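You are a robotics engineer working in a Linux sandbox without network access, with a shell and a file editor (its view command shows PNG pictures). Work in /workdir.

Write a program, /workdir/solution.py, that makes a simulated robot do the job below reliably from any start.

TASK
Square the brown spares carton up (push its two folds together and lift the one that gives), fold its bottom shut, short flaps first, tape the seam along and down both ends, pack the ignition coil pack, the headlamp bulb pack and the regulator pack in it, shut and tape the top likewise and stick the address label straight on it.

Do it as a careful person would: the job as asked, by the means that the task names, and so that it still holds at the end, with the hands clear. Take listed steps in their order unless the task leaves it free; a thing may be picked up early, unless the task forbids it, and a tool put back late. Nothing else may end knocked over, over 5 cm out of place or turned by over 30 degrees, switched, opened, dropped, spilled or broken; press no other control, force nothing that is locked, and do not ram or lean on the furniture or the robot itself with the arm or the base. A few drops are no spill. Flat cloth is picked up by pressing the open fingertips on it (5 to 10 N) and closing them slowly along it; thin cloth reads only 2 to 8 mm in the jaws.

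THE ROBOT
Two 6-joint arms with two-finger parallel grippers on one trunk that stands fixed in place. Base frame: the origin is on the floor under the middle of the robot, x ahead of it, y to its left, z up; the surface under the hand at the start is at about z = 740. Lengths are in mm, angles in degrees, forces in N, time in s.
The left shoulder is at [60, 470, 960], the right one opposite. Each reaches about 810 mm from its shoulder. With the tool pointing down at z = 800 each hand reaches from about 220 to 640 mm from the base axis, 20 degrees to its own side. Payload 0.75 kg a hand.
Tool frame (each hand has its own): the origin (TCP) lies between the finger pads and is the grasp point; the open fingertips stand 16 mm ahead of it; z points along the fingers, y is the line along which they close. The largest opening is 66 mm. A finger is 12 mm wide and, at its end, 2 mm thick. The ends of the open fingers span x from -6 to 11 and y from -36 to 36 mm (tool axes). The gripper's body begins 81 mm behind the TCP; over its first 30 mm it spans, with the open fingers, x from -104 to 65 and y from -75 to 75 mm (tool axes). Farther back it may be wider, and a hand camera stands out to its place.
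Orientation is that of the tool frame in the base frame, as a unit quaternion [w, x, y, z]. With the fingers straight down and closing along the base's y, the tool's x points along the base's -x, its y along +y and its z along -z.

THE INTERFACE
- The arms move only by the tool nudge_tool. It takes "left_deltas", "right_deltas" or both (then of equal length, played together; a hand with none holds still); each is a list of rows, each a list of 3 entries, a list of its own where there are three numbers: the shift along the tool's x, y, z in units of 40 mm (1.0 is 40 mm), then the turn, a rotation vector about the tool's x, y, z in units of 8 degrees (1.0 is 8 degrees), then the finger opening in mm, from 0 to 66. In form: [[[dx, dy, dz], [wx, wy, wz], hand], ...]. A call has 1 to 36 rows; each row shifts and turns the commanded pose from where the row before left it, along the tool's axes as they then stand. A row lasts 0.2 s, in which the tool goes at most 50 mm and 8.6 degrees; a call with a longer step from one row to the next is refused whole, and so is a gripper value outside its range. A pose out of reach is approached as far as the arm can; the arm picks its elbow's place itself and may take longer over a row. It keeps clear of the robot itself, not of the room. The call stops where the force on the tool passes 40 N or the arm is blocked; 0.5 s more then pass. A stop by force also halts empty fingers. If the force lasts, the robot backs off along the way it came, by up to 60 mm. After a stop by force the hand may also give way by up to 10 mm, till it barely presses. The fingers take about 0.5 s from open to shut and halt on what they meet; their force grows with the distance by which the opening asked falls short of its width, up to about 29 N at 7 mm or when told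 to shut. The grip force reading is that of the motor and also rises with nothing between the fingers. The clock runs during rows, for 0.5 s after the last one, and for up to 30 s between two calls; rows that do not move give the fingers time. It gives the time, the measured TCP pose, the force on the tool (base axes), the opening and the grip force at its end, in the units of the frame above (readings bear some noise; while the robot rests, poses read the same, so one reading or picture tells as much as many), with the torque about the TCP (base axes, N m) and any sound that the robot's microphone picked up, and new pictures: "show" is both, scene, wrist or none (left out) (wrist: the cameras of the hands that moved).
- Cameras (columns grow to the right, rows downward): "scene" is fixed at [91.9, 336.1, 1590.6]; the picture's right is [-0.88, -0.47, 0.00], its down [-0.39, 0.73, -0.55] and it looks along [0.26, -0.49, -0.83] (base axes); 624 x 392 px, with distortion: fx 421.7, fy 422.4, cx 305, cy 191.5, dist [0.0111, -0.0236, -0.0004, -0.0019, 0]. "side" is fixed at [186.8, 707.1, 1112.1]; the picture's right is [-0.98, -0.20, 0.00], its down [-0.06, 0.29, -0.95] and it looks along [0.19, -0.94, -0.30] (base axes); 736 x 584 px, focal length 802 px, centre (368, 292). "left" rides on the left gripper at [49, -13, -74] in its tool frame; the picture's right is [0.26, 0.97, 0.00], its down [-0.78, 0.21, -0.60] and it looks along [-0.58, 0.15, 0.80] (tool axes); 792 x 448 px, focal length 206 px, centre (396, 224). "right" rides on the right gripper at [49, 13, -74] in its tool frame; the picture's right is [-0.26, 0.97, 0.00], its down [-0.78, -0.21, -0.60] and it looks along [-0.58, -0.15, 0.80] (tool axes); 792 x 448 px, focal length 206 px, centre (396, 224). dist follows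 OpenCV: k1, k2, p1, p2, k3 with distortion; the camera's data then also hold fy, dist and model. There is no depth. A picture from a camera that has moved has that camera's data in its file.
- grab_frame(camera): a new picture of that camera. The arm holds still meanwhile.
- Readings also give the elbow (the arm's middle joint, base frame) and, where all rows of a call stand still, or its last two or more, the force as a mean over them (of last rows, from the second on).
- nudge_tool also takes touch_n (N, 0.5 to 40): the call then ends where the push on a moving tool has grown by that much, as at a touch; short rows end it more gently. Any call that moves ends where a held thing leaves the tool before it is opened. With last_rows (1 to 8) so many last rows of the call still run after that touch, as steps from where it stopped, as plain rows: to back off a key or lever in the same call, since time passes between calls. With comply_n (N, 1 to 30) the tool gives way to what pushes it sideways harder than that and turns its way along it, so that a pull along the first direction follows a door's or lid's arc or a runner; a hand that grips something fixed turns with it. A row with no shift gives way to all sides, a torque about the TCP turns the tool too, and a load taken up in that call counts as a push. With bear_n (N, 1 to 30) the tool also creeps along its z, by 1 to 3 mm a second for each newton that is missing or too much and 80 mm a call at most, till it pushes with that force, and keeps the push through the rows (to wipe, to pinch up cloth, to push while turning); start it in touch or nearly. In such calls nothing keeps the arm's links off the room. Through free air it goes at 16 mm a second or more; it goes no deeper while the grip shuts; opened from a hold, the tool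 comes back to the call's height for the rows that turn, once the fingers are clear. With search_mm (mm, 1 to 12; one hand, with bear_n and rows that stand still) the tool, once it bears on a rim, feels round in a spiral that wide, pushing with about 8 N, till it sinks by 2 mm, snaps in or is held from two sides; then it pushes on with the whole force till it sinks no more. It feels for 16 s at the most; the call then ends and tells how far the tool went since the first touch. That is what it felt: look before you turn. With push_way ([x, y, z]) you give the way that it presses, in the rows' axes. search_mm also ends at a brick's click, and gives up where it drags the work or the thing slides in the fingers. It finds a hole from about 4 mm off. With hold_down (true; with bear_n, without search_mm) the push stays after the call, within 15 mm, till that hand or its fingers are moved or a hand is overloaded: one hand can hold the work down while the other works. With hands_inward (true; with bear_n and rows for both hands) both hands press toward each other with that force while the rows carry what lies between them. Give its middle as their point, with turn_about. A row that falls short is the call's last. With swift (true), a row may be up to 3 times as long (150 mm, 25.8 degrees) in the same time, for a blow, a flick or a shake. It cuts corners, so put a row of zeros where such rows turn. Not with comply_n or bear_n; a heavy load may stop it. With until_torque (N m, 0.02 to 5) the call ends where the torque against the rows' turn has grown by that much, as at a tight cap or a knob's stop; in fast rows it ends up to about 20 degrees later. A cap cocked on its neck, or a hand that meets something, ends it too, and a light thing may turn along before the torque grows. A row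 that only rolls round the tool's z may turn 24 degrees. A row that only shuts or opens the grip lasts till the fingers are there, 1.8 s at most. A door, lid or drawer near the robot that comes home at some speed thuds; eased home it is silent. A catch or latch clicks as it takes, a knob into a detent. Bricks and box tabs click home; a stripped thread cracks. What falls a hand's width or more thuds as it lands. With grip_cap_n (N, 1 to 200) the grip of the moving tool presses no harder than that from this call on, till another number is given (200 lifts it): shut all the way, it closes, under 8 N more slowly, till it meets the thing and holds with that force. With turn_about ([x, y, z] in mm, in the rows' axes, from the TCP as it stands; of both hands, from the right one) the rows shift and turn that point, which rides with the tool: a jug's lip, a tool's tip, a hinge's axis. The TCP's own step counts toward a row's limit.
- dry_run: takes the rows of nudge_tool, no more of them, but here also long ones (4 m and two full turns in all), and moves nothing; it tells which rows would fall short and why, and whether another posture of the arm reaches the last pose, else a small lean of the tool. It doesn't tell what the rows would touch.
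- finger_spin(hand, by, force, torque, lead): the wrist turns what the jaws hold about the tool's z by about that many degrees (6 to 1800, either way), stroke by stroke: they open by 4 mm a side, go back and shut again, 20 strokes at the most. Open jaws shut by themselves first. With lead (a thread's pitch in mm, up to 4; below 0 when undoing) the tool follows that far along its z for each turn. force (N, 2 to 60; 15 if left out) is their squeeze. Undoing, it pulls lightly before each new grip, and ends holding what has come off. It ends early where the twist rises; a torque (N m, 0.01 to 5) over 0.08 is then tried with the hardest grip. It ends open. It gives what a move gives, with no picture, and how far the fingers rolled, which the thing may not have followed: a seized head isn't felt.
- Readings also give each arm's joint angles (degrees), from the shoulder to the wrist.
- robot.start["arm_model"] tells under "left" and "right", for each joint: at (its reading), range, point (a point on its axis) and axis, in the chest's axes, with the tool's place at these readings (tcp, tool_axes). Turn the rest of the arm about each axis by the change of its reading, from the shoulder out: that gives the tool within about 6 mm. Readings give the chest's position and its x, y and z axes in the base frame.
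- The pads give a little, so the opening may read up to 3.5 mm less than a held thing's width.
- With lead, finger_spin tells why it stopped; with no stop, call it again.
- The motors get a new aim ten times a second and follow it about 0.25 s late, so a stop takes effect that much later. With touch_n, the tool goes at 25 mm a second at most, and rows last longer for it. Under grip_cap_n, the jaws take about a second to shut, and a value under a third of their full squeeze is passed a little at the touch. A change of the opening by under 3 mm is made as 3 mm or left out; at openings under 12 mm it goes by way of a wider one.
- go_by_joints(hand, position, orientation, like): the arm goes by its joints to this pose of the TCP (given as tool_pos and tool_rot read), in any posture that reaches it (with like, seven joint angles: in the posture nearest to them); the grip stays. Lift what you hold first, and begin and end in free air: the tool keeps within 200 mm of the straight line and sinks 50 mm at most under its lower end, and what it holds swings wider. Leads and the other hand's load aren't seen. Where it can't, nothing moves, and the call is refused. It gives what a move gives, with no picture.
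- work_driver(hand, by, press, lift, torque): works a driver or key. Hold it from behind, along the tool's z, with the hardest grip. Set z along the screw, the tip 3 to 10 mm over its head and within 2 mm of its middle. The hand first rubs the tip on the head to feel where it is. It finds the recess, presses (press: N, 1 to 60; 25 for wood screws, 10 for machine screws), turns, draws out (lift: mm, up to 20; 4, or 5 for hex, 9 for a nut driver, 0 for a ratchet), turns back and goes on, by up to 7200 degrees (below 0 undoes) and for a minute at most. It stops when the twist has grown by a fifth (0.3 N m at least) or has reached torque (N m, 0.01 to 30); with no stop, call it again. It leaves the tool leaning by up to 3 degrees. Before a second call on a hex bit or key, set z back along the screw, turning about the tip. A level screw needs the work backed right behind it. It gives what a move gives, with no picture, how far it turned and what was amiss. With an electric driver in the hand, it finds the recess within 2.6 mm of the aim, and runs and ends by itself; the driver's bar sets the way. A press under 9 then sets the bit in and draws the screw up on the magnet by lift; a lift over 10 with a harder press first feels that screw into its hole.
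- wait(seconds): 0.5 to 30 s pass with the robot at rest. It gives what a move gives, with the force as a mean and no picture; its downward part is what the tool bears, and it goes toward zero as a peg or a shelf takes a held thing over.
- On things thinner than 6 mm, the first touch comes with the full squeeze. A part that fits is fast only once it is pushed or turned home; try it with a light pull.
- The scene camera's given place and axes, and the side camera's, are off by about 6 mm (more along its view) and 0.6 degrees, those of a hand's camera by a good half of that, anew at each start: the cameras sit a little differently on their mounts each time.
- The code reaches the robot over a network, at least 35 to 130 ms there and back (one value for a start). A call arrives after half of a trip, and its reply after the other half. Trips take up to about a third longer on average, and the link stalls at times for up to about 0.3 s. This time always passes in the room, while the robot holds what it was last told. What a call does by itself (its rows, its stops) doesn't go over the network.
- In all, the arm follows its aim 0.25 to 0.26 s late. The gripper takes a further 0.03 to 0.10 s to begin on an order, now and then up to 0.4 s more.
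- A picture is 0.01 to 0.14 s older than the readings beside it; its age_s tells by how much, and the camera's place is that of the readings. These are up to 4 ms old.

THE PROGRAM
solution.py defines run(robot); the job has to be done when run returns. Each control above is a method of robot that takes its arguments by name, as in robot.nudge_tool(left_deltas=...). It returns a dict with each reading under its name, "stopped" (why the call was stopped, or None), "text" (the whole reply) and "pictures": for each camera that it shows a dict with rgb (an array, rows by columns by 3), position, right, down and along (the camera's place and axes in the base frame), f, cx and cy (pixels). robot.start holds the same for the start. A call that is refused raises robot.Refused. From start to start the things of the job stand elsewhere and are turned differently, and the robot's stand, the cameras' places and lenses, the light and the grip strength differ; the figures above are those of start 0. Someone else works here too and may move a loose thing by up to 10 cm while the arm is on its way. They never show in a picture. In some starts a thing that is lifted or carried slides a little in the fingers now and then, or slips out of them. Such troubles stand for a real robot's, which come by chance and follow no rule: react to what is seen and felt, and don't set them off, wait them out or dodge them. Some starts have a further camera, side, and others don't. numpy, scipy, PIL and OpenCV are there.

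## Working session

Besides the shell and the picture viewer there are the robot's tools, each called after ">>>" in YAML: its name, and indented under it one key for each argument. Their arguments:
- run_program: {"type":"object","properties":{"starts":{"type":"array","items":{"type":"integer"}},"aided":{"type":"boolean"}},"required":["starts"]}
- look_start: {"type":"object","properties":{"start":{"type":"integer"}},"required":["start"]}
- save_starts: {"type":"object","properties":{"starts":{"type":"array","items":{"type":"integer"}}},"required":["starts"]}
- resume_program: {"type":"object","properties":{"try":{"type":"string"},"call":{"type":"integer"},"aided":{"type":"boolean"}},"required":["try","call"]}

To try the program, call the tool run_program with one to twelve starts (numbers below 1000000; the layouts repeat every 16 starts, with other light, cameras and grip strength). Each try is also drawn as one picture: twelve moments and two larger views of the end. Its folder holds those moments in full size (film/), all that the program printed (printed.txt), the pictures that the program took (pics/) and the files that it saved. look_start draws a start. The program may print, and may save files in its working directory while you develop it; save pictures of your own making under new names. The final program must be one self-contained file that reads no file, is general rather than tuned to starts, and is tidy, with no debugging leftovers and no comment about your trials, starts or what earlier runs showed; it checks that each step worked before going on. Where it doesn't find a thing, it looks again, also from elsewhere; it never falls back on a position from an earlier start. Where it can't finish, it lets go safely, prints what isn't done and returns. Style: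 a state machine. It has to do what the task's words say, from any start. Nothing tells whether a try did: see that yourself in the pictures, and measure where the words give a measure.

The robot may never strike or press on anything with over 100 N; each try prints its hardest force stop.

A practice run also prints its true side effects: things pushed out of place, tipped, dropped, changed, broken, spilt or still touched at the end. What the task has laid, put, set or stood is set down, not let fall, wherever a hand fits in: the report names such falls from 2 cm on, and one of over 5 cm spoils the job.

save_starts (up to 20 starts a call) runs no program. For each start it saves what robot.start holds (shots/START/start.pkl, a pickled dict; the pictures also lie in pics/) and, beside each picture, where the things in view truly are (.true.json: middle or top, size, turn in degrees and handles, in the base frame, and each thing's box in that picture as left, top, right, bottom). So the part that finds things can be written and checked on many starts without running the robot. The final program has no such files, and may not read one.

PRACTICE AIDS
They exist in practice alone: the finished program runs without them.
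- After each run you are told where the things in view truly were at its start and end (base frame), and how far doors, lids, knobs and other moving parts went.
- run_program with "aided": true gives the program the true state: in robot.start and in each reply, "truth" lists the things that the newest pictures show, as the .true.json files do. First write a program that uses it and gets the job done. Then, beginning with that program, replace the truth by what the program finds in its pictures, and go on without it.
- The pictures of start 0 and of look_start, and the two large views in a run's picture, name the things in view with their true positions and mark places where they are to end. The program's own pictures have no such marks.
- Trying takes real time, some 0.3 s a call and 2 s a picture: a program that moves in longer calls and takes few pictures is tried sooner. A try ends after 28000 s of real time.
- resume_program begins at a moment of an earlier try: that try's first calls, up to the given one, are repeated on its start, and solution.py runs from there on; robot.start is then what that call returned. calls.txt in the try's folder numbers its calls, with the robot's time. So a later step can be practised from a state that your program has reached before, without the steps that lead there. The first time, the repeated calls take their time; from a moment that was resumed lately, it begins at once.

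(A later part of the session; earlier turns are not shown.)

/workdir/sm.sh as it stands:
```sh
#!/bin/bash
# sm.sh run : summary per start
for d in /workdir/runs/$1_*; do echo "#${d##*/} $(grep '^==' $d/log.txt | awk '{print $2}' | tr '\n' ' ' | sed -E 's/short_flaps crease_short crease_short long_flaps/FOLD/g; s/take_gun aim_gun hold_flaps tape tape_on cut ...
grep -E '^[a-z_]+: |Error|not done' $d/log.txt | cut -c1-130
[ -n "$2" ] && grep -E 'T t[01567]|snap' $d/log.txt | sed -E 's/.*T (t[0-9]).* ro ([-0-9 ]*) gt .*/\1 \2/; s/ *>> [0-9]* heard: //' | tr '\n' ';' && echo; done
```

```bash
cd /workdir; ./sm.sh 126 | cut -c1-420; grep -h "^cover\|label off\|skew" runs/126_start*/log.txt | cut -c1-100 | head -50
```

```text
#126_start56 ERECT short_flaps crease_short crease_short recover next_fold crease_short long_flaps TAPE check_tape TURN p p stow p stow p p stow p spread FOLD TAPE check_tape LABEL check_label finish end 
crease_short: the fingers do not get down beside the end wall
#126_start57 ERECT FOLD TAPE check_tape TURN p p stow p stow p p stow p spread FOLD TAPE check_tape LABEL check_label finish end 
#126_start58 survey draw_near square recover inspect draw_near square upend recover inspect reopen recover inspect reopen recover inspect reopen recover inspect draw_near square upend recover inspect reopen upend place_box short_flaps recover spread short_flaps shift_box place_box short_flaps recover spread short_flaps shift_box place_box short_flaps crease_short recover next_fold crease_short recover next_fold creas
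square: stopped in row 5 (left hand): the force on the tool passed its limit at 40 N (the readings are from after the stop); the c
upend: the carton is not to be seen
reopen: stopped in row 4 (left hand): the force on the tool passed its limit at 40 N (the readings are from after the stop); the c
reopen: stopped in row 3 (left hand): the force on the tool passed its limit at 40 N (the readings are from after the stop); the c
reopen: stopped in row 26 (left hand): the force on the tool passed its limit at 40 N (the readings are from after the stop); the 
upend: the carton is not to be seen
short_flaps: the short flaps were missed
short_flaps: the carton slid away from a short flap
crease_short: the fingers do not get down beside the end wall
crease_short: the fingers do not get down beside the end wall
crease_short: the fingers do not get down beside the end wall
crease_short: the short flap was not pinched
crease_short: the fingers do not get down beside the end wall
short_flaps: the carton slid away from a short flap
#126_start59 ERECT short_flaps recover spread short_flaps recover spread short_flaps shift_box place_box FOLD recover long_flaps recover long_flaps recover long_flaps recover long_flaps recover long_flaps finish end 
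short_flaps: the short flaps do not give
short_flaps: stopped in row 4 (left hand): the force on the tool passed its limit at 40 N (the readings are from after the stop); 
long_flaps: a long flap is not folded
long_flaps: a long flap is not folded
long_flaps: a long flap is not folded
long_flaps: the left hand cannot reach [ 550.   -5. 1040.]
long_flaps: the left hand cannot reach [ 550.   -5. 1040.]
long_flaps: the left hand cannot reach [ 550.   -5. 1040.]
#126_start60 ERECT FOLD TAPE check_tape TURN p p recover find_p p recover find_p p p stow stow p stow p p stow p spread short_flaps shift_box place_box FOLD recover long_flaps TAPE check_tape LABEL check_label finish end 
pack: the pack is not to be seen
pack: stopped in row 1 (left hand): the force on the tool passed its limit at 40 N (the readings are from after the stop); the com
long_flaps: a long flap is not folded
#126_start61 ERECT short_flaps crease_short crease_short recover next_fold crease_short long_flaps TAPE check_tape TURN p p stow p stow p stow p spread FOLD TAPE check_tape LABEL check_label finish end 
crease_short: the fingers do not get down beside the end wall
#126_start62 ERECT FOLD recover long_flaps TAPE check_tape TURN p p stow p p stow p p stow p spread FOLD recover long_flaps TAPE check_tape LABEL check_label finish end 
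long_flaps: a long flap is not folded
long_flaps: a long flap is not folded
#126_start63 ERECT FOLD TAPE check_tape TURN p p stow p p stow p p stow p spread FOLD TAPE check_tape LABEL check_label finish end 
#126_start64 ERECT FOLD TAPE check_tape TURN p p stow p stow p stow p spread FOLD TAPE check_tape LABEL check_label finish end 
#126_start65 ERECT FOLD TAPE check_tape TURN p p stow p p stow p p stow p spread short_flaps crease_short recover next_fold crease_short crease_short long_flaps TAPE check_tape LABEL check_label finish end 
crease_short: the short flap was not pinched
#126_start66 ERECT FOLD TAPE check_tape TURN p p stow p stow p p stow p spread FOLD TAPE check_tape LABEL check_label finish end 
#126_start67 ERECT FOLD TAPE check_tape TURN p p p p p recover find_p p p stow p p stow p p stow p spread short_flaps crease_short crease_short recover next_fold crease_short recover next_fold crease_short long_flaps TAPE check_tape LABEL check_label finish end 
pack: stopped in row 2 (left hand): the force on the tool passed its limit at 40 N (the readings are from after the stop); the com
crease_short: the short flap was not pinched
crease_short: the short flap was not pinched
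cover | 9 9 9 9 9 9 9 9 9 9 9 9 9 9 9 9 9 9 9 9 9 | 9 9 9 9 | 8 7 7 7
cover | 9 9 9 9 9 9 9 9 9 9 9 9 9 9 9 9 9 9 9 9 9 | 9 9 9 9 | 9 9 9 9
cover | 9 9 9 9 9 9 9 9 9 9 9 9 9 9 9 9 9 9 9 9 9 | 9 9 9 9 | 5 7 7 6
cover | 9 9 9 9 9 9 9 9 9 9 9 9 9 9 9 9 9 9 9 9 9 | 9 9 9 9 | 7 7 7 8
cover | 9 9 9 9 9 9 9 9 9 9 9 9 9 9 9 9 9 9 9 9 9 | 9 9 9 9 | 3 4 5 6
cover | 9 9 9 9 9 9 9 9 9 9 9 9 9 9 9 9 9 9 9 9 9 | 9 9 9 9 | 6 8 8 8
cover | 9 9 9 9 9 9 9 9 9 9 9 9 9 9 9 9 9 9 9 9 9 | 9 9 9 9 | 5 7 7 7
cover | 9 9 9 9 9 9 9 9 9 9 9 9 9 9 9 9 9 9 9 9 9 | 9 9 9 9 | 8 9 8 8
cover | 9 9 9 9 9 9 9 9 9 9 9 9 9 9 9 9 9 9 9 9 9 | 9 9 9 9 | 7 6 6 6
cover | 9 9 9 9 9 9 9 9 9 9 9 9 9 9 9 9 9 9 9 9 9 | 9 9 9 9 | 9 9 9 9
cover | 9 9 9 9 9 9 9 9 9 9 9 9 9 9 9 9 9 9 9 9 9 | 9 9 9 9 | 7 7 7 7
cover | 9 9 9 9 9 9 9 9 9 9 9 9 9 9 9 9 9 9 9 9 9 | 9 9 9 9 | 9 9 9 9
cover | 9 9 9 9 9 9 9 9 9 9 9 9 9 9 9 9 9 9 9 9 9 | 9 9 9 9 | 6 9 9 8
cover | 9 9 9 9 9 9 9 9 9 9 9 9 9 9 9 9 9 9 9 9 8 | 9 9 9 9 | 7 9 9 9
cover | 9 9 9 9 9 9 9 9 9 9 9 9 9 9 9 9 9 9 9 9 9 | 9 9 9 9 | 4 7 8 7
cover | 9 9 9 9 9 9 9 9 9 9 9 9 9 9 9 9 9 9 9 9 9 | 9 9 9 9 | 9 9 9 9
cover | 9 9 9 9 9 9 9 9 9 9 9 9 9 9 9 9 9 9 9 9 9 | 9 9 9 9 | 5 7 7 7
cover | 9 9 9 9 9 9 9 9 9 9 9 9 9 9 9 9 9 9 9 9 9 | 9 9 9 9 | 9 9 9 9
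cover | 9 9 9 9 9 9 9 9 9 9 9 9 9 9 9 9 9 9 9 9 9 | 9 9 9 9 | 4 6 8 8
cover | 9 9 9 9 9 9 9 9 9 9 9 9 9 9 9 9 9 9 9 9 9 | 9 9 9 9 | 9 9 9 9
cover | 9 9 9 9 9 9 9 9 9 9 9 9 9 9 9 9 9 9 9 9 9 | 9 9 9 9 | 6 8 9 8
cover | 9 9 9 9 9 9 9 9 9 9 9 9 9 9 9 9 9 9 9 9 9 | 9 9 9 9 | 8 7 7 7
```

```bash
cd /workdir; sed -n '/== place_box/,$p' runs/126_start59/log.txt | cut -c1-165 | head -90
```

```text
== place_box call 45 t=111 real=186
== short_flaps call 48 t=117 real=194
   found 52 [352.5, -171.0, -46.5, 80.1, -1.3, -6.8, 7.4, 3.1] [0.8 0.8] 0.55
   U  l e -2 0 -1 f 1 -1 -1 g66 r e 0 2 -4 f 0 -1 2 g66
   U s4 l e -8 -2 -2 f 4 -4 -1 g66 r e 6 -9 -3 f -4 4 -1 g66
   U s6 l e -16 -4 -2 f 7 -7 -3 g66 r e 8 -13 -1 f -4 6 -3 g66
   U s9 l e -29 -7 8 f 14 -19 -11 g66 r e 13 -28 4 f -5 13 -10 g66
short_flaps: the short flaps do not give
   T tr1 - B -/-/-/- T -/-/-/- | l e -29 -7 8 f 14 -19 -11 g66 r e 13 -28 4 f -5 13 -10 g66
== recover call 57 t=137 real=222
== spread call 64 t=142 real=229
   found 68 [342.9, -180.3, -42.5, 68.0, -1.2, -12.5, 15.8, 12.7] [1.1 1.2] 0.62
   U f4 l e -1 1 4 f 1 -2 -1 g66 r e 0 0 -3 f -1 0 2 g50
   U  l e -1 1 6 f 2 -3 -2 g66 r e -2 0 -1 f -1 -1 2 g3
   U r0 l e -1 1 6 f 2 -3 -3 g66 r e -1 0 -1 f 0 0 -2 g3
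   U  l e -1 1 7 f 2 -3 -3 g66 r e 0 2 1 f 0 0 -1 g30
   found 79 [341.5, -176.7, -42.9, 69.4, 0.9, -8.8, 18.4, 13.6] [0.9 1. ] 0.5
   U f4 l e 0 1 -2 f -1 1 0 g66 r e 0 -1 -1 f -1 -1 2 g50
   U  l e 0 1 -1 f -1 2 0 g66 r e 0 0 -1 f -1 0 2 g3
   U r0 l e 0 1 -1 f -1 2 0 g66 r e -2 -2 0 f 2 2 -5 g3
   U  l e 0 0 -1 f -1 2 0 g66 r e 0 -2 3 f 0 1 -3 g30
== short_flaps call 86 t=181 real=275
   found 90 [337.9, -181.6, -43.1, 70.8, -1.5, -9.0, 11.0, 18.4] [0.8 0.9] 0.57
   U  l e -4 -1 -1 f 1 0 -1 g66 r e 3 1 -1 f 2 1 -2 g66
   U s4 l e -6 -3 -2 f 3 -3 0 g66 r e 3 -3 -1 f -1 3 -2 g66
   U s6 l e -10 -4 -4 f 5 -4 -2 g66 r e 3 -5 -1 f -3 3 -2 g66
   U s9 l e -20 -4 3 f 9 -11 -6 g66 r e 7 -16 8 f -4 9 -11 g66
  STOP 96 stopped in row 4 (left hand): the force on the tool passed its limit at 40 N (the readings are from after the stop); the commanded pose is now the mea
short_flaps: stopped in row 4 (left hand): the force on the tool passed its limit at 40 N (the readings are from after the stop); the commanded pose is now the measu
   T tr2 - B -/-/-/- T -/-/-/- | l e 0 0 0 f 0 0 -1 g66 r e 0 0 0 f 0 0 -1 g66
== recover call 96 t=214 real=336
== spread call 103 t=219 real=343
   found 107 [326.0, -188.6, -44.9, 77.3, -1.0, -7.6, 16.1, 24.5] [1.1 1.1] 0.56
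   U f4 l e 0 6 2 f 0 0 0 g66 r e 2 1 -3 f 0 0 0 g50
   U  l e 0 7 1 f 0 0 0 g66 r e 1 -3 0 f -1 0 1 g3
   U r0 l e 0 7 1 f 0 0 0 g66 r e 1 0 0 f 0 0 -3 g3
   U  l e 0 7 1 f 0 0 0 g66 r e 0 0 1 f 0 0 0 g30
   found 118 [324.4, -189.4, -45.1, 78.1, 1.8, -8.9, 14.5, 25.7] [1.  0.9] 0.54
   U f4 l e 2 -1 0 f 0 -1 0 g66 r e -3 -2 2 f 0 0 -1 g50
   U  l e 1 -1 1 f 0 -1 0 g66 r e 2 1 -1 f 0 -1 2 g3
   U r0 l e 1 -1 1 f 0 -1 0 g66 r e 1 -2 -1 f 0 1 -2 g3
   U  l e 1 -2 2 f 0 -1 0 g66 r e -1 -2 0 f -1 -1 1 g30
== short_flaps call 125 t=257 real=385
== shift_box call 125 t=257 real=385
   found 129 [320.6, -196.3, -46.4, 78.3, 3.3, -9.0, 14.6, 25.8] [0.9 0.9] 0.55
   U f4 l e -2 -3 0 f 1 1 0 g66 r e 0 0 1 f 0 0 -1 g50
   U  l e -2 -2 1 f 1 1 0 g66 r e 2 -1 -2 f -1 0 3 g3
== place_box call 132 t=264 real=394
== short_flaps call 135 t=271 real=404
   found 139 [359.2, -184.7, -46.5, 78.6, -0.5, -6.3, 16.6, 25.3] [0.8 0.8] 0.62
   U  l e -2 -4 -1 f 0 0 -1 g66 r e 2 1 -3 f 2 0 -1 g66
   U s4 l e 0 -2 0 f 1 0 2 g66 r e 0 -2 -1 f 0 2 -2 g66
   U s6 l e -2 -2 -1 f 2 -2 -2 g66 r e 1 -3 -2 f -2 2 -1 g66
   U s9 l e -4 -4 1 f 3 -4 -2 g66 r e 3 -7 -2 f -2 4 -3 g66
   U sh l e -1 -4 7 f 1 -2 -6 g66 r e 4 -7 -1 f -2 3 -5 g66
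   found 149 [358.1, -188.8, -49.6, 85.2, 1.4, -7.6, 12.2, 45.6] [0.8 0.8] 0.66
   U  l e 2 -1 -5 f -1 2 2 g66 r e 0 -1 2 f 2 1 -3 g66
== crease_short call 146 t=306 real=459
   found 153 [358.3, -188.4, -49.8, 85.4, 0.9, -7.1, 42.5, 45.3] [1.  0.9] 0.56
   U  l e 1 2 1 f 1 -2 0 g66 r e 0 -1 0 f -1 0 0 g46
   U  l e 2 2 0 f 1 -2 0 g66 r e -1 1 1 f 1 0 -5 g46
   U  l e 2 2 0 f 1 -2 0 g66 r e 0 -1 2 f 1 2 -6 g46
   U d1 l e 2 3 0 f 1 -2 0 g66 r e -1 0 1 f 1 0 -3 g7
   U  l e 2 3 1 f 1 -2 0 g66 r e -1 0 1 f 0 0 -1 g46
== crease_short call 161 t=328 real=484
   found 165 [357.3, -195.1, -46.3, 87.1, -0.1, -8.4, 46.1, 109.5] [0.9 1. ] 0.52
   U  l e 1 1 0 f 0 0 0 g66 r e 2 -2 -4 f -1 0 1 g46
   U  l e 1 1 0 f 0 -1 0 g66 r e -3 0 2 f 1 0 -5 g46
   U  l e 0 1 0 f 0 -1 0 g66 r e -3 0 0 f 2 1 -4 g46
  STOP 170 stopped in row 8 (right hand): the held thing left the tool; the commanded pose is now the measured one
   U d-1 l e 0 1 0 f 0 0 0 g66 r e 0 0 0 f 0 0 -2 g7
   U  l e 0 1 0 f 0 0 0 g66 r e -1 -1 1 f 0 0 0 g46
== long_flaps call 173 t=350 real=514
   found 177 [358.3, -192.2, -45.3, 88.0, 0.9, -8.2, 92.5, 100.4] [0.9 1.2] 0.66
   U  l e 7 1 -6 f 0 -1 0 g66 r e -1 -2 3 f 0 0 0 g66
   U lo l e -2 -1 1 f -2 -9 -4 g65 r e -2 3 -1 f 3 1 0 g66
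   U lo l e 1 2 3 f -1 -10 -5 g65 r e -4 3 -2 f 5 1 -1 g66
   U lo l e 2 3 -4 f -1 -10 -4 g65 r e -5 0 -4 f 4 1 -1 g66
   U lo l e -6 1 -10 f 0 -7 -3 g66 r e -6 -1 -6 f 4 2 -2 g66
   U lo l e 9 5 1 f 1 -8 -8 g66 r e -8 -7 -10 f 4 4 -6 g66
   found 188 [381.7, -166.0, -51.7, 86.0, 12.0, 37.9, 90.3, 97.1] [0.9 1.2] 0.78
   U  l e 2 1 -7 f -1 1 3 g66 r e -1 -1 -1 f -2 -1 1 g66
long_flaps: a long flap is not folded
   T tr3 - B -/-/-/- T -/-/-/- | l e 2 1 -7 f -1 1 3 g66 r e -1 -1 -1 f -2 -1 1 g66
== recover call 185 t=365 real=544
== long_flaps call 195 t=373 real=547
   found 199 [382.1, -166.3, -51.6, 86.3, 12.2, 37.1, 90.0, 97.0] [0.9 1.2] 0.73
   U  l e -2 2 0 f 1 -1 0 g66 r e -2 -1 -4 f -1 -1 2 g66
   U lo l e -19 -10 -9 f -2 0 2 g66 r e 0 3 2 f 2 -1 -1 g66
   U lo l e -9 -4 -8 f -2 0 0 g66 r e -1 3 1 f 4 1 -3 g66
```

View /workdir/runs/126_start59/film.png

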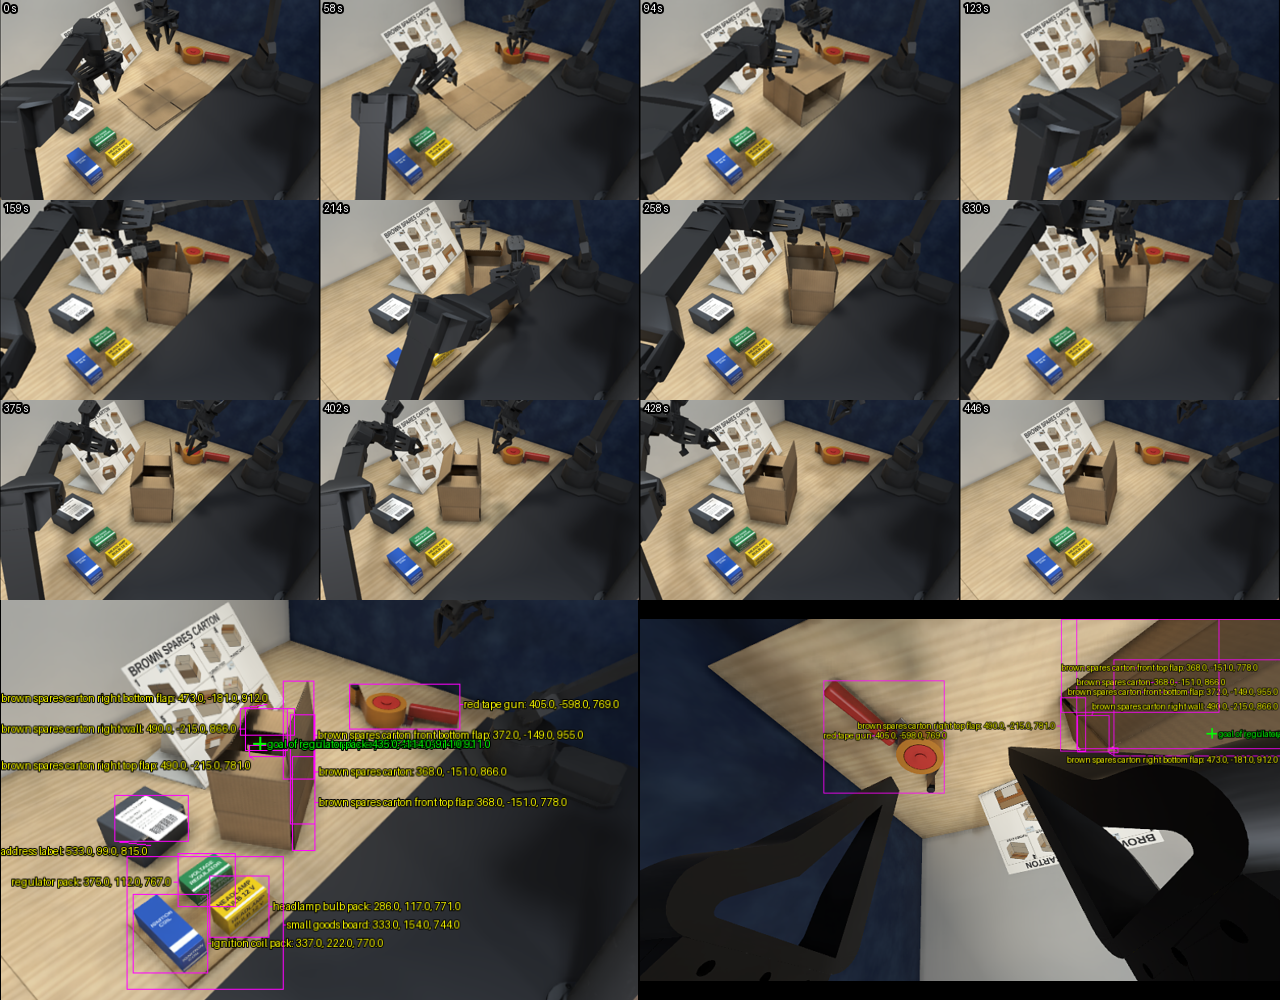

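```bash
cd /workdir; for s in 59 60 62; do echo "#$s"; awk '/^== /{p=($2=="long_flaps")} p' runs/126_start$s/log.txt | grep -v "T tr" | sed -E 's/ \[[0-9. ]*\] / /; s/ g6[0-9]//g; s/^ +//; s/U lo //' | cut -c1-100 | tr '\n' ';' | sed 's/;== /\n== /g'; echo; done; echo; for f in runs/12[26]_start*/log.txt runs/112_start*/log.txt; do awk '/^== /{p=($2=="long_flaps")} p' $f | grep found | sed -E 's/.*found [0-9]* \[//; s/\].*//' | awk -F', ' 'NR%2==1{x=$1;y=$2;a=$5;b=$6} NR%2==0{printf "(%.0f,%.0f>%.0f,%.0f d%.0f) ",a,b,$5,$6,(($1-x)+($2-y))*.707}'; done | fold -w 250
```

```text
#59
== long_flaps call 173 t=350 real=514;found 177 [358.3, -192.2, -45.3, 88.0, 0.9, -8.2, 92.5, 100.4] 0.66;U  l e 7 1 -6 f 0 -1 0 r e -1 -2 3 f 0 0 0;l e -2 -1 1 f -2 -9 -4 r e -2 3 -1 f 3 1 0;l e 1 2 3 f -1 -10 -5 r e -4 3 -2 f 5 1 -1;l e 2 3 -4 f -1 -10 -4 r e -5 0 -4 f 4 1 -1;l e -6 1 -10 f 0 -7 -3 r e -6 -1 -6 f 4 2 -2;l e 9 5 1 f 1 -8 -8 r e -8 -7 -10 f 4 4 -6;found 188 [381.7, -166.0, -51.7, 86.0, 12.0, 37.9, 90.3, 97.1] 0.78;U  l e 2 1 -7 f -1 1 3 r e -1 -1 -1 f -2 -1 1;long_flaps: a long flap is not folded
== long_flaps call 195 t=373 real=547;found 199 [382.1, -166.3, -51.6, 86.3, 12.2, 37.1, 90.0, 97.0] 0.73;U  l e -2 2 0 f 1 -1 0 r e -2 -1 -4 f -1 -1 2;l e -19 -10 -9 f -2 0 2 r e 0 3 2 f 2 -1 -1;l e -9 -4 -8 f -2 0 0 r e -1 3 1 f 4 1 -3;l e -2 -1 -3 f -1 -4 -3 r e -2 1 -1 f 4 1 -3;l e -1 -1 -5 f -1 -2 -1 r e -3 -2 -3 f 3 3 -5;l e 13 4 3 f 0 -5 -6 r e -7 -4 -5 f 6 4 -8;found 210 [420.9, -140.7, -51.4, 86.1, 10.8, 42.9, 89.6, 97.4] 0.76;U  l e 2 3 -2 f 1 -2 0 r e -1 -2 1 f 2 3 -2;long_flaps: a long flap is not folded
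== long_flaps call 217 t=400 real=588;found 221 [421.5, -140.7, -51.3, 87.1, 11.7, 41.7, 89.5, 96.9] 0.72;U  l e 2 2 1 f 1 -2 0 r e -3 1 1 f 2 1 -2;l e -21 -13 -7 f -2 0 0 r e 2 3 2 f 2 0 -1;l e -10 -4 -6 f 0 -3 0 r e 1 2 0 f 1 0 -1;l e -3 1 -7 f -2 -3 -2 r e -2 1 -2 f 3 1 -1;l e 0 2 -4 f 0 -4 -4 r e -2 -2 -6 f 2 2 -1;l e 11 8 4 f 0 -6 -8 r e -7 -5 -8 f 2 1 -3;found 232 [443.1, -114.4, -61.0, 85.9, 12.1, 41.7, 89.6, 96.5] 0.64;U  l e 3 1 2 f 1 -2 0 r e 0 0 1 f 0 0 -1;long_flaps: a long flap is not folded
== long_flaps call 239 t=428 real=627;long_flaps: the left hand cannot reach [ 550.   -5. 1040.]
== long_flaps call 246 t=433 real=633;long_flaps: the left hand cannot reach [ 550.   -5. 1040.]
== long_flaps call 253 t=438 real=638;long_flaps: the left hand cannot reach [ 550.   -5. 1040.];
#60
== long_flaps call 86 t=189 real=261;found 90 [347.6, -184.3, -40.6, 86.5, 2.7, 1.2, 94.9, 107.9] 0.67;U  l e 5 -2 0 f -1 1 2 r e 2 -1 1 f 0 0 0;l e -1 1 -2 f -3 -8 -2 r e 1 1 -1 f 2 3 0;l e 0 1 0 f -2 -8 -4 r e 1 -1 -1 f 3 3 -1;l e -1 0 0 f -2 -6 -6 r e 2 0 -1 f 2 2 -2;l e 0 0 -2 f -1 -4 -6 r e 1 -1 0 f 2 3 -5;l e -2 1 1 f 3 -4 -9 r e 0 -1 0 f 3 4 -8;found 101 [345.9, -184.5, -40.9, 87.7, 45.2, 45.7, 94.9, 104.5] 0.72;U  l e 3 2 -5 f 0 -1 3 r e 1 -2 3 f 4 5 -5
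== long_flaps call 410 t=732 real=963;found 414 [381.2, -187.8, -47.7, 91.6, 1.3, 1.3, 94.3, 98.6] 0.7;U  l e 4 1 -4 f -1 1 1 r e 2 -1 0 f 0 0 0;l e -2 1 -3 f -1 -11 -3 r e -2 -1 -1 f 4 1 0;l e 4 4 -3 f -1 -12 -6 r e -1 -1 0 f 4 3 -3;l e 0 0 -4 f -1 -9 -5 r e 0 0 0 f 4 2 -4;l e 1 1 -7 f 0 -8 -6 r e -1 0 1 f 4 3 -9;l e -1 -3 1 f 1 -1 -7 r e -1 0 -1 f 2 0 -6;found 425 [378.6, -186.9, -47.4, 93.9, 31.3, 47.7, 96.8, 96.3] 0.74;U  l e 0 -1 -9 f -2 3 5 r e -4 -1 2 f 7 3 -7;long_flaps: a long flap is not folded
== long_flaps call 432 t=755 real=999;found 436 [378.7, -187.4, -47.3, 94.4, 41.1, 47.7, 97.2, 96.7] 0.73;U  l e 2 -3 -2 f 0 1 2 r e -1 1 1 f 1 1 -1;l e -31 -14 -9 f 0 1 2 r e 2 2 2 f 1 0 0;l e -19 -10 -3 f -1 3 0 r e 2 1 0 f 0 0 1;l e -13 -7 -5 f -2 2 0 r e 0 -1 -1 f 3 2 -3;l e -6 -3 -3 f -2 1 -3 r e -2 -1 -1 f 3 3 -5;l e -1 -1 1 f 1 -2 -4 r e -2 -2 -1 f 4 3 -8;found 447 [378.9, -187.4, -47.4, 93.8, 47.9, 49.3, 101.8, 96.0] 0.75;U  l e 1 1 -6 f -1 1 3 r e -2 -2 3 f 6 5 -8;
#62
== long_flaps call 96 t=215 real=326;found 100 [351.1, -167.8, -42.2, 86.3, 1.6, 2.1, 96.0, 116.5] 0.66;U  l e 2 -1 -6 f -1 1 2 r e 1 -1 2 f 0 0 0;l e -3 -1 -1 f -3 -7 -3 r e 0 2 -1 f 2 1 1;l e -1 -1 1 f -1 -8 -4 r e -1 0 -1 f 4 2 -2;l e 0 1 2 f 1 -11 -7 r e 0 1 0 f 2 2 -3;l e -1 0 -3 f 0 -6 -5 r e 0 1 1 f 2 1 -5;l e -1 -1 -1 f 1 0 -5 r e -2 -1 -1 f 2 0 -6;found 111 [349.0, -165.2, -42.9, 90.1, 43.1, 11.4, 92.9, 116.5] 0.69;U  l e 2 1 -6 f -1 2 1 r e -1 -2 -1 f 1 2 0;long_flaps: a long flap is not folded
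== long_flaps call 118 t=239 real=360;found 122 [349.3, -165.8, -42.8, 89.8, 42.4, 13.3, 93.0, 116.5] 0.7;U  l e -3 -2 0 f 0 1 0 r e -1 -2 0 f 0 1 -1;l e -25 -14 -5 f -2 4 2 r e 3 3 1 f -1 -2 2;l e -17 -7 -6 f 1 -3 0 r e 2 2 -1 f -1 -3 2;l e -12 -4 -7 f 1 -4 0 r e 2 0 -2 f 0 0 1;l e -7 -1 -7 f 1 -3 -3 r e 1 0 -3 f 0 0 0;l e 0 0 -1 f 2 -5 -3 r e 0 -2 -2 f 0 1 -5;found 133 [349.4, -164.0, -42.5, 89.6, 47.4, 48.0, 92.7, 116.5] 0.71;U  l e 3 -1 -4 f 0 0 2 r e 1 -1 -1 f -1 -1 1
== long_flaps call 378 t=712 real=970;found 382 [379.0, -186.0, -47.2, 92.7, 1.1, 0.2, 94.8, 103.6] 0.61;U  l e 2 -1 -11 f -3 4 4 r e 0 -2 1 f 0 0 0;l e -1 2 -6 f -3 -8 -1 r e -1 2 0 f 6 2 -1;l e 2 4 -3 f 0 -14 -6 r e 0 2 0 f 3 2 -2;l e -1 2 -3 f -2 -9 -7 r e 0 2 1 f 3 1 -3;l e -1 1 -6 f -1 -7 -6 r e -1 2 0 f 4 1 -4;l e -2 -1 -2 f -1 3 -7 r e -2 1 0 f 4 2 -8;found 393 [377.2, -183.9, -46.8, 93.5, 31.8, 46.6, 96.9, 98.1] 0.68;U  l e 0 1 -9 f 0 1 3 r e -2 1 2 f 4 1 -3;long_flaps: a long flap is not folded
== long_flaps call 400 t=737 real=1007;found 404 [377.0, -183.4, -46.8, 94.1, 42.1, 46.0, 96.7, 97.0] 0.75;U  l e -4 -2 -6 f -2 3 2 r e 0 1 0 f 0 0 0;l e -28 -14 -3 f -1 2 0 r e 2 4 3 f 3 0 -1;l e -18 -8 -5 f 1 -4 1 r e 2 2 1 f 0 -1 0;l e -11 -4 -6 f 1 -4 -1 r e 0 2 -1 f 0 -2 1;l e -6 -1 -4 f 1 -5 -4 r e -1 1 -1 f 2 1 -3;l e 2 1 -1 f 2 -6 -5 r e -2 0 -1 f 4 2 -7;found 415 [377.2, -183.1, -46.8, 94.3, 47.9, 48.0, 97.4, 95.3] 0.69;U  l e 3 3 -6 f 1 -4 2 r e -2 1 2 f 3 1 -3;

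(1,-1>46,46 d-3) (0,1>2,1 d25) (1,0>45,46 d0) (0,-1>2,-1 d32) (1,-2>46,46 d-0) (2,-1>46,47 d-3) (1,0>44,47 d-0) (-0,-1>44,48 d-1) (2,2>46,46 d3) (1,-0>45,47 d0) (1,-1>46,45 d3) (2,-0>46,46 d0) (2,-3>3,-3 d7) (48,47>1,-2 d-7) (-0,-0>46,47 d1) (2,-3>46
,46 d2) (1,-1>46,46 d1) (-0,-0>48,47 d1) (2,-1>47,45 d-1) (0,0>1,-0 d15) (0,-1>2,-1 d13) (2,0>46,47 d-1) (0,-0>44,48 d-1) (1,-1>46,49 d1) (1,-1>43,48 d1) (1,-9>2,-11 d-5) (46,46>1,0 d-7) (1,-8>12,38 d35) (12,37>11,43 d46) (12,42>12,42 d34) (3,1>45,46
 d-1) (1,1>31,48 d-1) (41,48>48,49 d0) (0,0>46,47 d1) (0,-0>46,47 d1) (2,2>43,11 d0) (42,13>47,48 d1) (1,0>32,47 d0) (42,46>48,48 d0) (-0,1>44,46 d0) (-1,-0>45,46 d2) (2,-0>46,45 d1) (1,0>46,47 d1) (2,1>45,46 d2) (2,0>45,46 d0) (2,-3>47,46 d-1) (2,-2
>45,47 d-0) (3,-0>48,48 d2) (1,0>47,48 d-2) (2,2>45,47 d-0) (-0,1>46,48 d1) (2,1>2,-1 d-2) (2,-2>47,45 d-1) (2,-1>46,45 d-0) (2,3>47,45 d2) (2,1>39,47 d-1) (1,-1>46,46 d2) (-0,-0>44,46 d1) (2,-1>47,46 d-1) (2,1>47,45 d1) (0,2>46,47 d-0) (0,1>45,47 d0
) (2,-1>43,46 d0) (1,-1>43,47 d-1) (3,0>47,47 d0) (2,-0>45,46 d0) (0,-7>47,46 d4) 
```

```bash
cd /workdir; for f in runs/112_start*/log.txt runs/12[26]_start*/log.txt; do s=${f%/log.txt}; grep -E '^[a-z_]+: ' $f | cut -c1-70 | sed -E 's/stopped in row [0-9]+ //; s/\[.*//' | sort -u | sed "s/$/|${s##*start}/"; done | awk -F'|' '{a[$1]=a[$1]" "$2} END{for(k in a) print k":"a[k]}' | sort; cat src/j2.py
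```

```text
crease_short: the fingers do not get down beside the end wall: 37 40 56 58 61
crease_short: the short flap was not pinched: 58 65 67
find_pack: the pack is not to be seen: 33
long_flaps: a long flap is not folded: 59 60 62
long_flaps: the left hand cannot reach : 59
pack: (left hand): the force on the tool passed its l: 60 67
pack: (right hand): the force on the tool passed its : 55
pack: the pack is not in the fingers: 43
pack: the pack is not to be seen: 33 55 60
pack: what was held has left the fingers: 43 47
reopen: (left hand): the force on the tool passed it: 58
reopen: (left hand): the force on the tool passed its: 58
short_flaps: (left hand): the force on the tool passe: 59
short_flaps: a short flap is not folded: 44 45 46 50 51 53 54 55
short_flaps: the carton slid away from a short flap: 58
short_flaps: the left hand cannot reach : 37
short_flaps: the short flaps do not give: 43 59
short_flaps: the short flaps were missed: 40 58
square: (left hand): the force on the tool passed its: 58
survey: the pictures do not agree: 37
take_gun: (right hand): the force on the tool passed : 52
take_gun: (right hand): the force on the tool passed: 52
take_gun: the handle is not in the fingers: 51 52
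take_gun: what was held has left the fingers: 39 52
upend: the carton is not to be seen: 58

def left_at_fold(p,u,lean,push=None,tilt=24):
    """Waypoint at which the shut left fingertips are at p, facing along u and leaning toward the robot."""
    R=tilted(u,tilt,90)@rv(Y*-lean); return p-R@V(lean*.3,0,16),R,0,push
def right_at_fold(p,u,push=None,tilt=17):
    """Waypoint at which the inner edge of the open right hand's outer fingertip is at p, facing against u."""
    R=tilted(-u,tilt,-90); return p-R@V(0,33*np.sign(R[:,1]@u),16)-Z*min(tilt*1.15,0),R,66,push
def opening_path(left,right,u,slide,lean,force,angles):
    """Both hands' waypoints while the right fold rises; the left fold slides to keep that hand off the packs."""
    out=[],[]
    for a in angles:
        t=np.radians(a); shift=u*np.interp(a,(angles[0],max(75,angles[0]+20)),(0,slide)); near=left+shift; far=right+shift+u*150*(np.cos(t)-1)+Z*(150*np.sin(t)-5)
        push=capped(far-near,min(force,norm(far-near)/(52*np.sin(t))))
        out[0].append(left_at_fold(near,u,lean,push*[1,1,0]-Z,np.interp(a,(40,80),(24,43)))); out[1].append(right_at_fold(far,u,-push))
    return out
def folds(x,aside=0):
    u=heading(x[2]); c=V(x[0],x[1],TABLE); return c-u*185+np.cross(u,Z)*aside,c+u*185,u
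def squaring_plan(x,things):
    """The room that the hands have for squaring a flat carton at x, and the slide, lean and offset that give it."""
    plans=[(-50,0,0,0)]
    for lean,aside in((0,0),(20,0),(30,33)):
        left,right,u=folds(x,aside); first=[left_at_fold(left-u*10+Z*2,u,lean),right_at_fold(right+u*15+Z*2,u)]
        for slide in range(70,-1,-10):
            path=opening_path(left+u*8,right,u,slide,lean,9,range(25,96,10))[0]
            if slack('left',path)>4:
                plans.append((min(10,clearance(things,first+path)),slide,lean,aside)); break
    return max(plans,key=lambda plan:plan[0])
def upending_path(x,skew):
    """Poses of a hand that comes in, pinches the upper wall at its near crease and rolls the lying tube onto its far end."""
    u=heading(x[2]); away=np.cross(Z,u); edge=lying(x).C[3]*[1,1,0]+Z*TABLE+away*126; grip=Z*155.3-away*178; roll=[]
    for k in np.linspace(0,1,20):
        T=rv(-u*90*k); t=np.radians(np.interp(k,(.7,1),(15,0))); slide=away*(321.5-edge[0])*min(1,k*2.2)+Z*4*np.sin(np.pi*k)
        roll.append(tip(edge+slide+T@grip,T@turn(Z,skew)@frame(away*np.cos(t)-Z*np.sin(t),u)))
    p,R=roll[0]; return [(p-R[:,2]*120+Z*110,R),(p-R[:,2]*110,R),(p-turn(Z,skew)@away*100+Z*6,R)]+roll
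def upending_plan(x):
    """That path, with the hand as nearly straight ahead of the tube as its joints allow."""
    return max((upending_path(x,skew) for skew in(0,-10,10,-20)),key=lambda path:min(8,slack('right',path)))
class Erecting:
    """From the flat carton to a tube that stands bottom up."""
    def obstacles(s): return sum((THINGS[k](s.places[k]) for k in(*PACKS,'gun')),STAND+upright(FEEDER,TABLE)(s.places['label']))
    def find_flat(s,cameras=('scene',*SIDE)):
        x=s.places['flat']; s.places['flat']=x=s.locate('carton',THINGS['flat'],[x],(8,8,5),cameras,V(*x[:2],TABLE),880); return x
    def squaring_place(s,x):
        """The nearest place and turn of the flat carton at which both hands have room to square it, and that room."""
        things=s.obstacles(); best=(x,-99)
        goals=[V(a,x[1]+b,x[2]+c) for a in range(355,440,10) for b in range(-110,111,10) for c in(0,6,-6,12,-12,18,-18) if c<=0 or x[2]+c<-73]
        for goal in sorted(goals,key=lambda goal:norm((goal-x)*(1,1,6))):
            room=squaring_plan(goal,things)[0]
            if room>7: room=np.mean([squaring_plan(goal+side*d,things)[0] for d in(X*6,Y*6,Z*2) for side in(1,-1)])
            if room>best[1]: best=goal,room
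            if room>9: break
        return best
    def draw_near(s):
        """Draw the flat carton to where it can be squared; it creeps under the fingertips, so look after each stroke."""
        A=s.arms; x=s.places['flat']; things=s.obstacles()
        if x[0]<445 and squaring_plan(x,things)[0]>=7: return 'square'
        goal,room=s.squaring_place(x); print('goal',goal,room)
        def press(x,up,push=O): return tip(V(x[0],x[1],TABLE+9+up),tilted(heading(x[2]+90),0))+(66,push)
        A.play({'left':A.over('left',*vantage('left',V(*x[:2],TABLE),400),880),'right':A.over('right',*press(x,110)[:2],850,66)})
        seen=s.find_flat()
        if norm(seen[:2]-x[:2])>25: return 'draw_near'
        fingers=seen-(goal-seen)*(.2,.2,0); A.path('right',[press(fingers,15)]); A.path('right',[press(fingers,0,-Z*9)],4,free=())
        for _ in range(4):
            way=goal-seen; fingers=fingers+way*(1.05,1.05,1.3); s.places['flat']=seen+way*.75
            A.path('right',[press(fingers,0,capped(way*(1,1,0),3)-Z*9)],10,2,free=()); seen=s.find_flat(('scene','left')); s.tell()
            if norm((goal-seen)*(1,1,3))<15 and squaring_plan(seen,things)[0]>room-3: break
        A.path('right',[press(fingers,0,-Z*4),press(fingers,10),press(fingers,110)],10,3,free=()); return 'square'
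    def square(s):
        """Push the two folds together and lift the right one until the carton gives."""
        A=s.arms; x=s.places['flat']; things=s.obstacles(); _,slide,lean,aside=squaring_plan(x,things); left,right,u=folds(x,aside)
        L=lambda p,push=O:left_at_fold(p,u,lean,push); R=lambda p,push=O:right_at_fold(p,u,push)
        A.play({'left':A.over('left',*L(left-u*20+Z*130)[:2],850,66),'right':A.over('right',*R(right+u*15+Z*130)[:2],850,66)})
        seen=s.find_flat(); room,slide,lean,aside=squaring_plan(seen,things); left,right,u=folds(seen,aside); print('plan',room,slide,lean,aside)
        if norm(seen[:2]-x[:2])>25 or room<1: return 'draw_near'
        left-=u*10; right+=u*15
        A.grip('left',0); A.both([L(left+Z*60)],[R(right+Z*60)]); A.both([L(left+Z*14)],[R(right+Z*14)],15)
        A.both([L(left+Z*2,-Z*5)],[R(right+Z*2,-Z*5)],3,free=()); s.tell()
        if max(A.error(h)[2] for h in SIDE)>5: raise Trouble('the fingertips do not get down beside the folds')
        left+=Z*(A.error('left')[2]+3)+u*10; right+=Z*(A.error('right')[2]+(9.5,7.5,11)[s.failures['square']%3])-u*15
        A.approach(4,left=[L(left-u*10),L(left-u*7)],right=[R(right+u*15),R(right+u*8)]); s.tell()
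        A.both([L(left+u*2),L(left,u*6-Z*1.5)],[R(right-u*2),R(right,-u*6)],3,free=()); s.tell()
        span=lambda:norm(A.goal['right'][0]-R(O)[0]+A.error('right')-left-A.error('left')); flat=span(); raised=right-u*14+Z*58
        if flat<358: raise Trouble('the fingertips missed a fold')
        for force in(14,17,20,23,26):
            A.both([L(left,u*force-Z)],[R(raised,-unit(raised-left)*force)],4,free=()); print('gave',force,flat,flat-span())
            if flat-span()>5: break
        if not 5<flat-span()<30: raise Trouble('the carton does not give')
        s.tell(); return s.open_out(left,right,u,slide,lean,force,28)
    def reopen(s):
        """Take up a carton that has sprung back part of the way."""
        A=s.arms; x=s.places['tube']; flat=V(*x[:2],0)+heading(x[2])*75+Z*x[2]
        _,slide,lean,aside=squaring_plan(flat,s.obstacles()); left,right,u=folds(flat,aside); left+=Z*5; right+=Z*9.5
        poses=dict(zip(SIDE,opening_path(left,right,u,slide,lean,0,[x[3]]))); at=lambda h,off,up:(poses[h][0][0]-u*SIDE[h]*off+Z*up,)+poses[h][0][1:3]
        A.play({h:A.over(h,*at(h,18,130)[:2],930,at(h,0,0)[2]) for h in SIDE}); A.approach(**{h:[at(h,18,50),at(h,18,10),at(h,12,0)] for h in SIDE})
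        A.both(*[[at(h,0,0)] for h in SIDE],4,free=()); return s.open_out(left,right,u,slide,lean,9,x[3])
    def open_out(s,left,right,u,slide,lean,force,angle):
        """Raise the right fold on from that angle, then bend the creases far enough for the tube to stay square."""
        A=s.arms; A.both(*opening_path(left,right,u,slide,lean,force,np.linspace(angle,93,28)),free=()); s.tell()
        hinge=right-Z*5+u*(slide-150); c=hinge-u*110
        def bend(a,share):
            t=np.radians(a); p=hinge+150*(u*np.cos(t)+Z*np.sin(t)); tilt=np.interp(a,(94,108,120),(17,1,-10)) if share==1 else -10
            return right_at_fold(p+Z*(tilt<1)*2,u,unit(hinge-u*(50+(a-94)*1.8)-p)*9*share,tilt)
        A.both([(None,None,None,O)],[bend(94,1)],free=()); p=A.goal['left'][0]
        A.path('left',[(p-u*6+Z*12,),(p-u*60+Z*160,),vantage('left',c+Z*75,400)+(66,)],free=()); s.tell()
        A.path('right',[bend(a,1) for a in np.linspace(94,137,18)],free=()); s.tell()
        A.path('right',[bend(a,.3) for a in np.linspace(137,92,14)]+[right_at_fold(hinge+u*20+Z*up,u,O,-10) for up in(165,230)],free=()); s.tell()
        s.places['tube']=V(c[0],c[1],np.degrees(np.arctan2(u[1],u[0])),83); return 'upend'
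    def inspect(s):
        """After a mishap: see whether the carton lies flat, lies open or stands, and go on from there."""
        flat=s.places['flat']; x=V(*flat[:2],0)-heading(flat[2])*50+Z*flat[2]
        views,middle=s.look_round(lambda scene:patch([scene],CARD,250,TABLE+60,(280,600,-450,50)),1000); found=[]
        for make,start in[(lying,V(*x,angle)) for angle in(2,20,40,60,80)]+[(standing('bottom'),V(*middle[:2],x[2],80,0,0,0,0))]:
            best=search(views,make,search(views[:1],make,start,130,10,30,6),15,3,6,3); found.append((*fit(views,make,best,(8,8,5,8,3,3,3,3)[:len(start)],(8,6,4,3)),make))
        x,_,share,make=max(found,key=lambda f:f[2]); print('inspect',[(I(f[0][:4]),round(f[2],2)) for f in found])
        if share<.35: raise Trouble('the carton is not to be seen')
        if make is not lying: s.places['box']=x; s.end='bottom'; s.then='short_flaps'; return 'shift_box'
        s.places['tube']=x; s.places['flat']=V(*x[:2],0)+heading(x[2])*75+Z*x[2]
        return 'draw_near' if x[3]<9 else 'reopen' if x[3]<72 else 'upend'
    def find_tube(s):
        x=s.places['tube']; s.places['tube']=x=s.locate('carton',lying,[x],(8,8,5,8),('scene',*SIDE),V(x[0],x[1],820),930); return x
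    def upend(s):
        """Pinch the upper wall through its near flap and roll the tube onto its far end, so that the bottom is up."""
        A=s.arms; h='right'; x=s.places['tube']
        A.play({h:A.over(h,*upending_plan(x)[0],930,66)}); seen=s.find_tube()
        if seen[3]<72: raise Trouble('the carton has not stayed square')
        s.tick('squaring the carton')
        if norm(seen[:2]-x[:2])>25: return 'upend'
        above,behind,level,*roll=upending_plan(seen)
        A.path(h,[above,behind+(50,)]); A.path(h,[level]); A.path(h,roll[:1],15); A.grip(h,0,20); s.tell('u0',('scene','side'))
        if not 1.5<A.opening(h)<8: raise Trouble('the wall is not in the fingers')
        A.play({h:roll},()); A.path(h,[(A.pose(h)[0]+Z*2,)],free=()); s.tell('u1',('scene','side'))
        p,R=A.pose(h); c=p+R[:,2]*16-heading(seen[2]+90)*76.8
        s.places['box']=V(c[0],c[1],seen[2],seen[3],0,0,0,0); s.end='bottom'; s.then='short_flaps'; return 'place_box'
```

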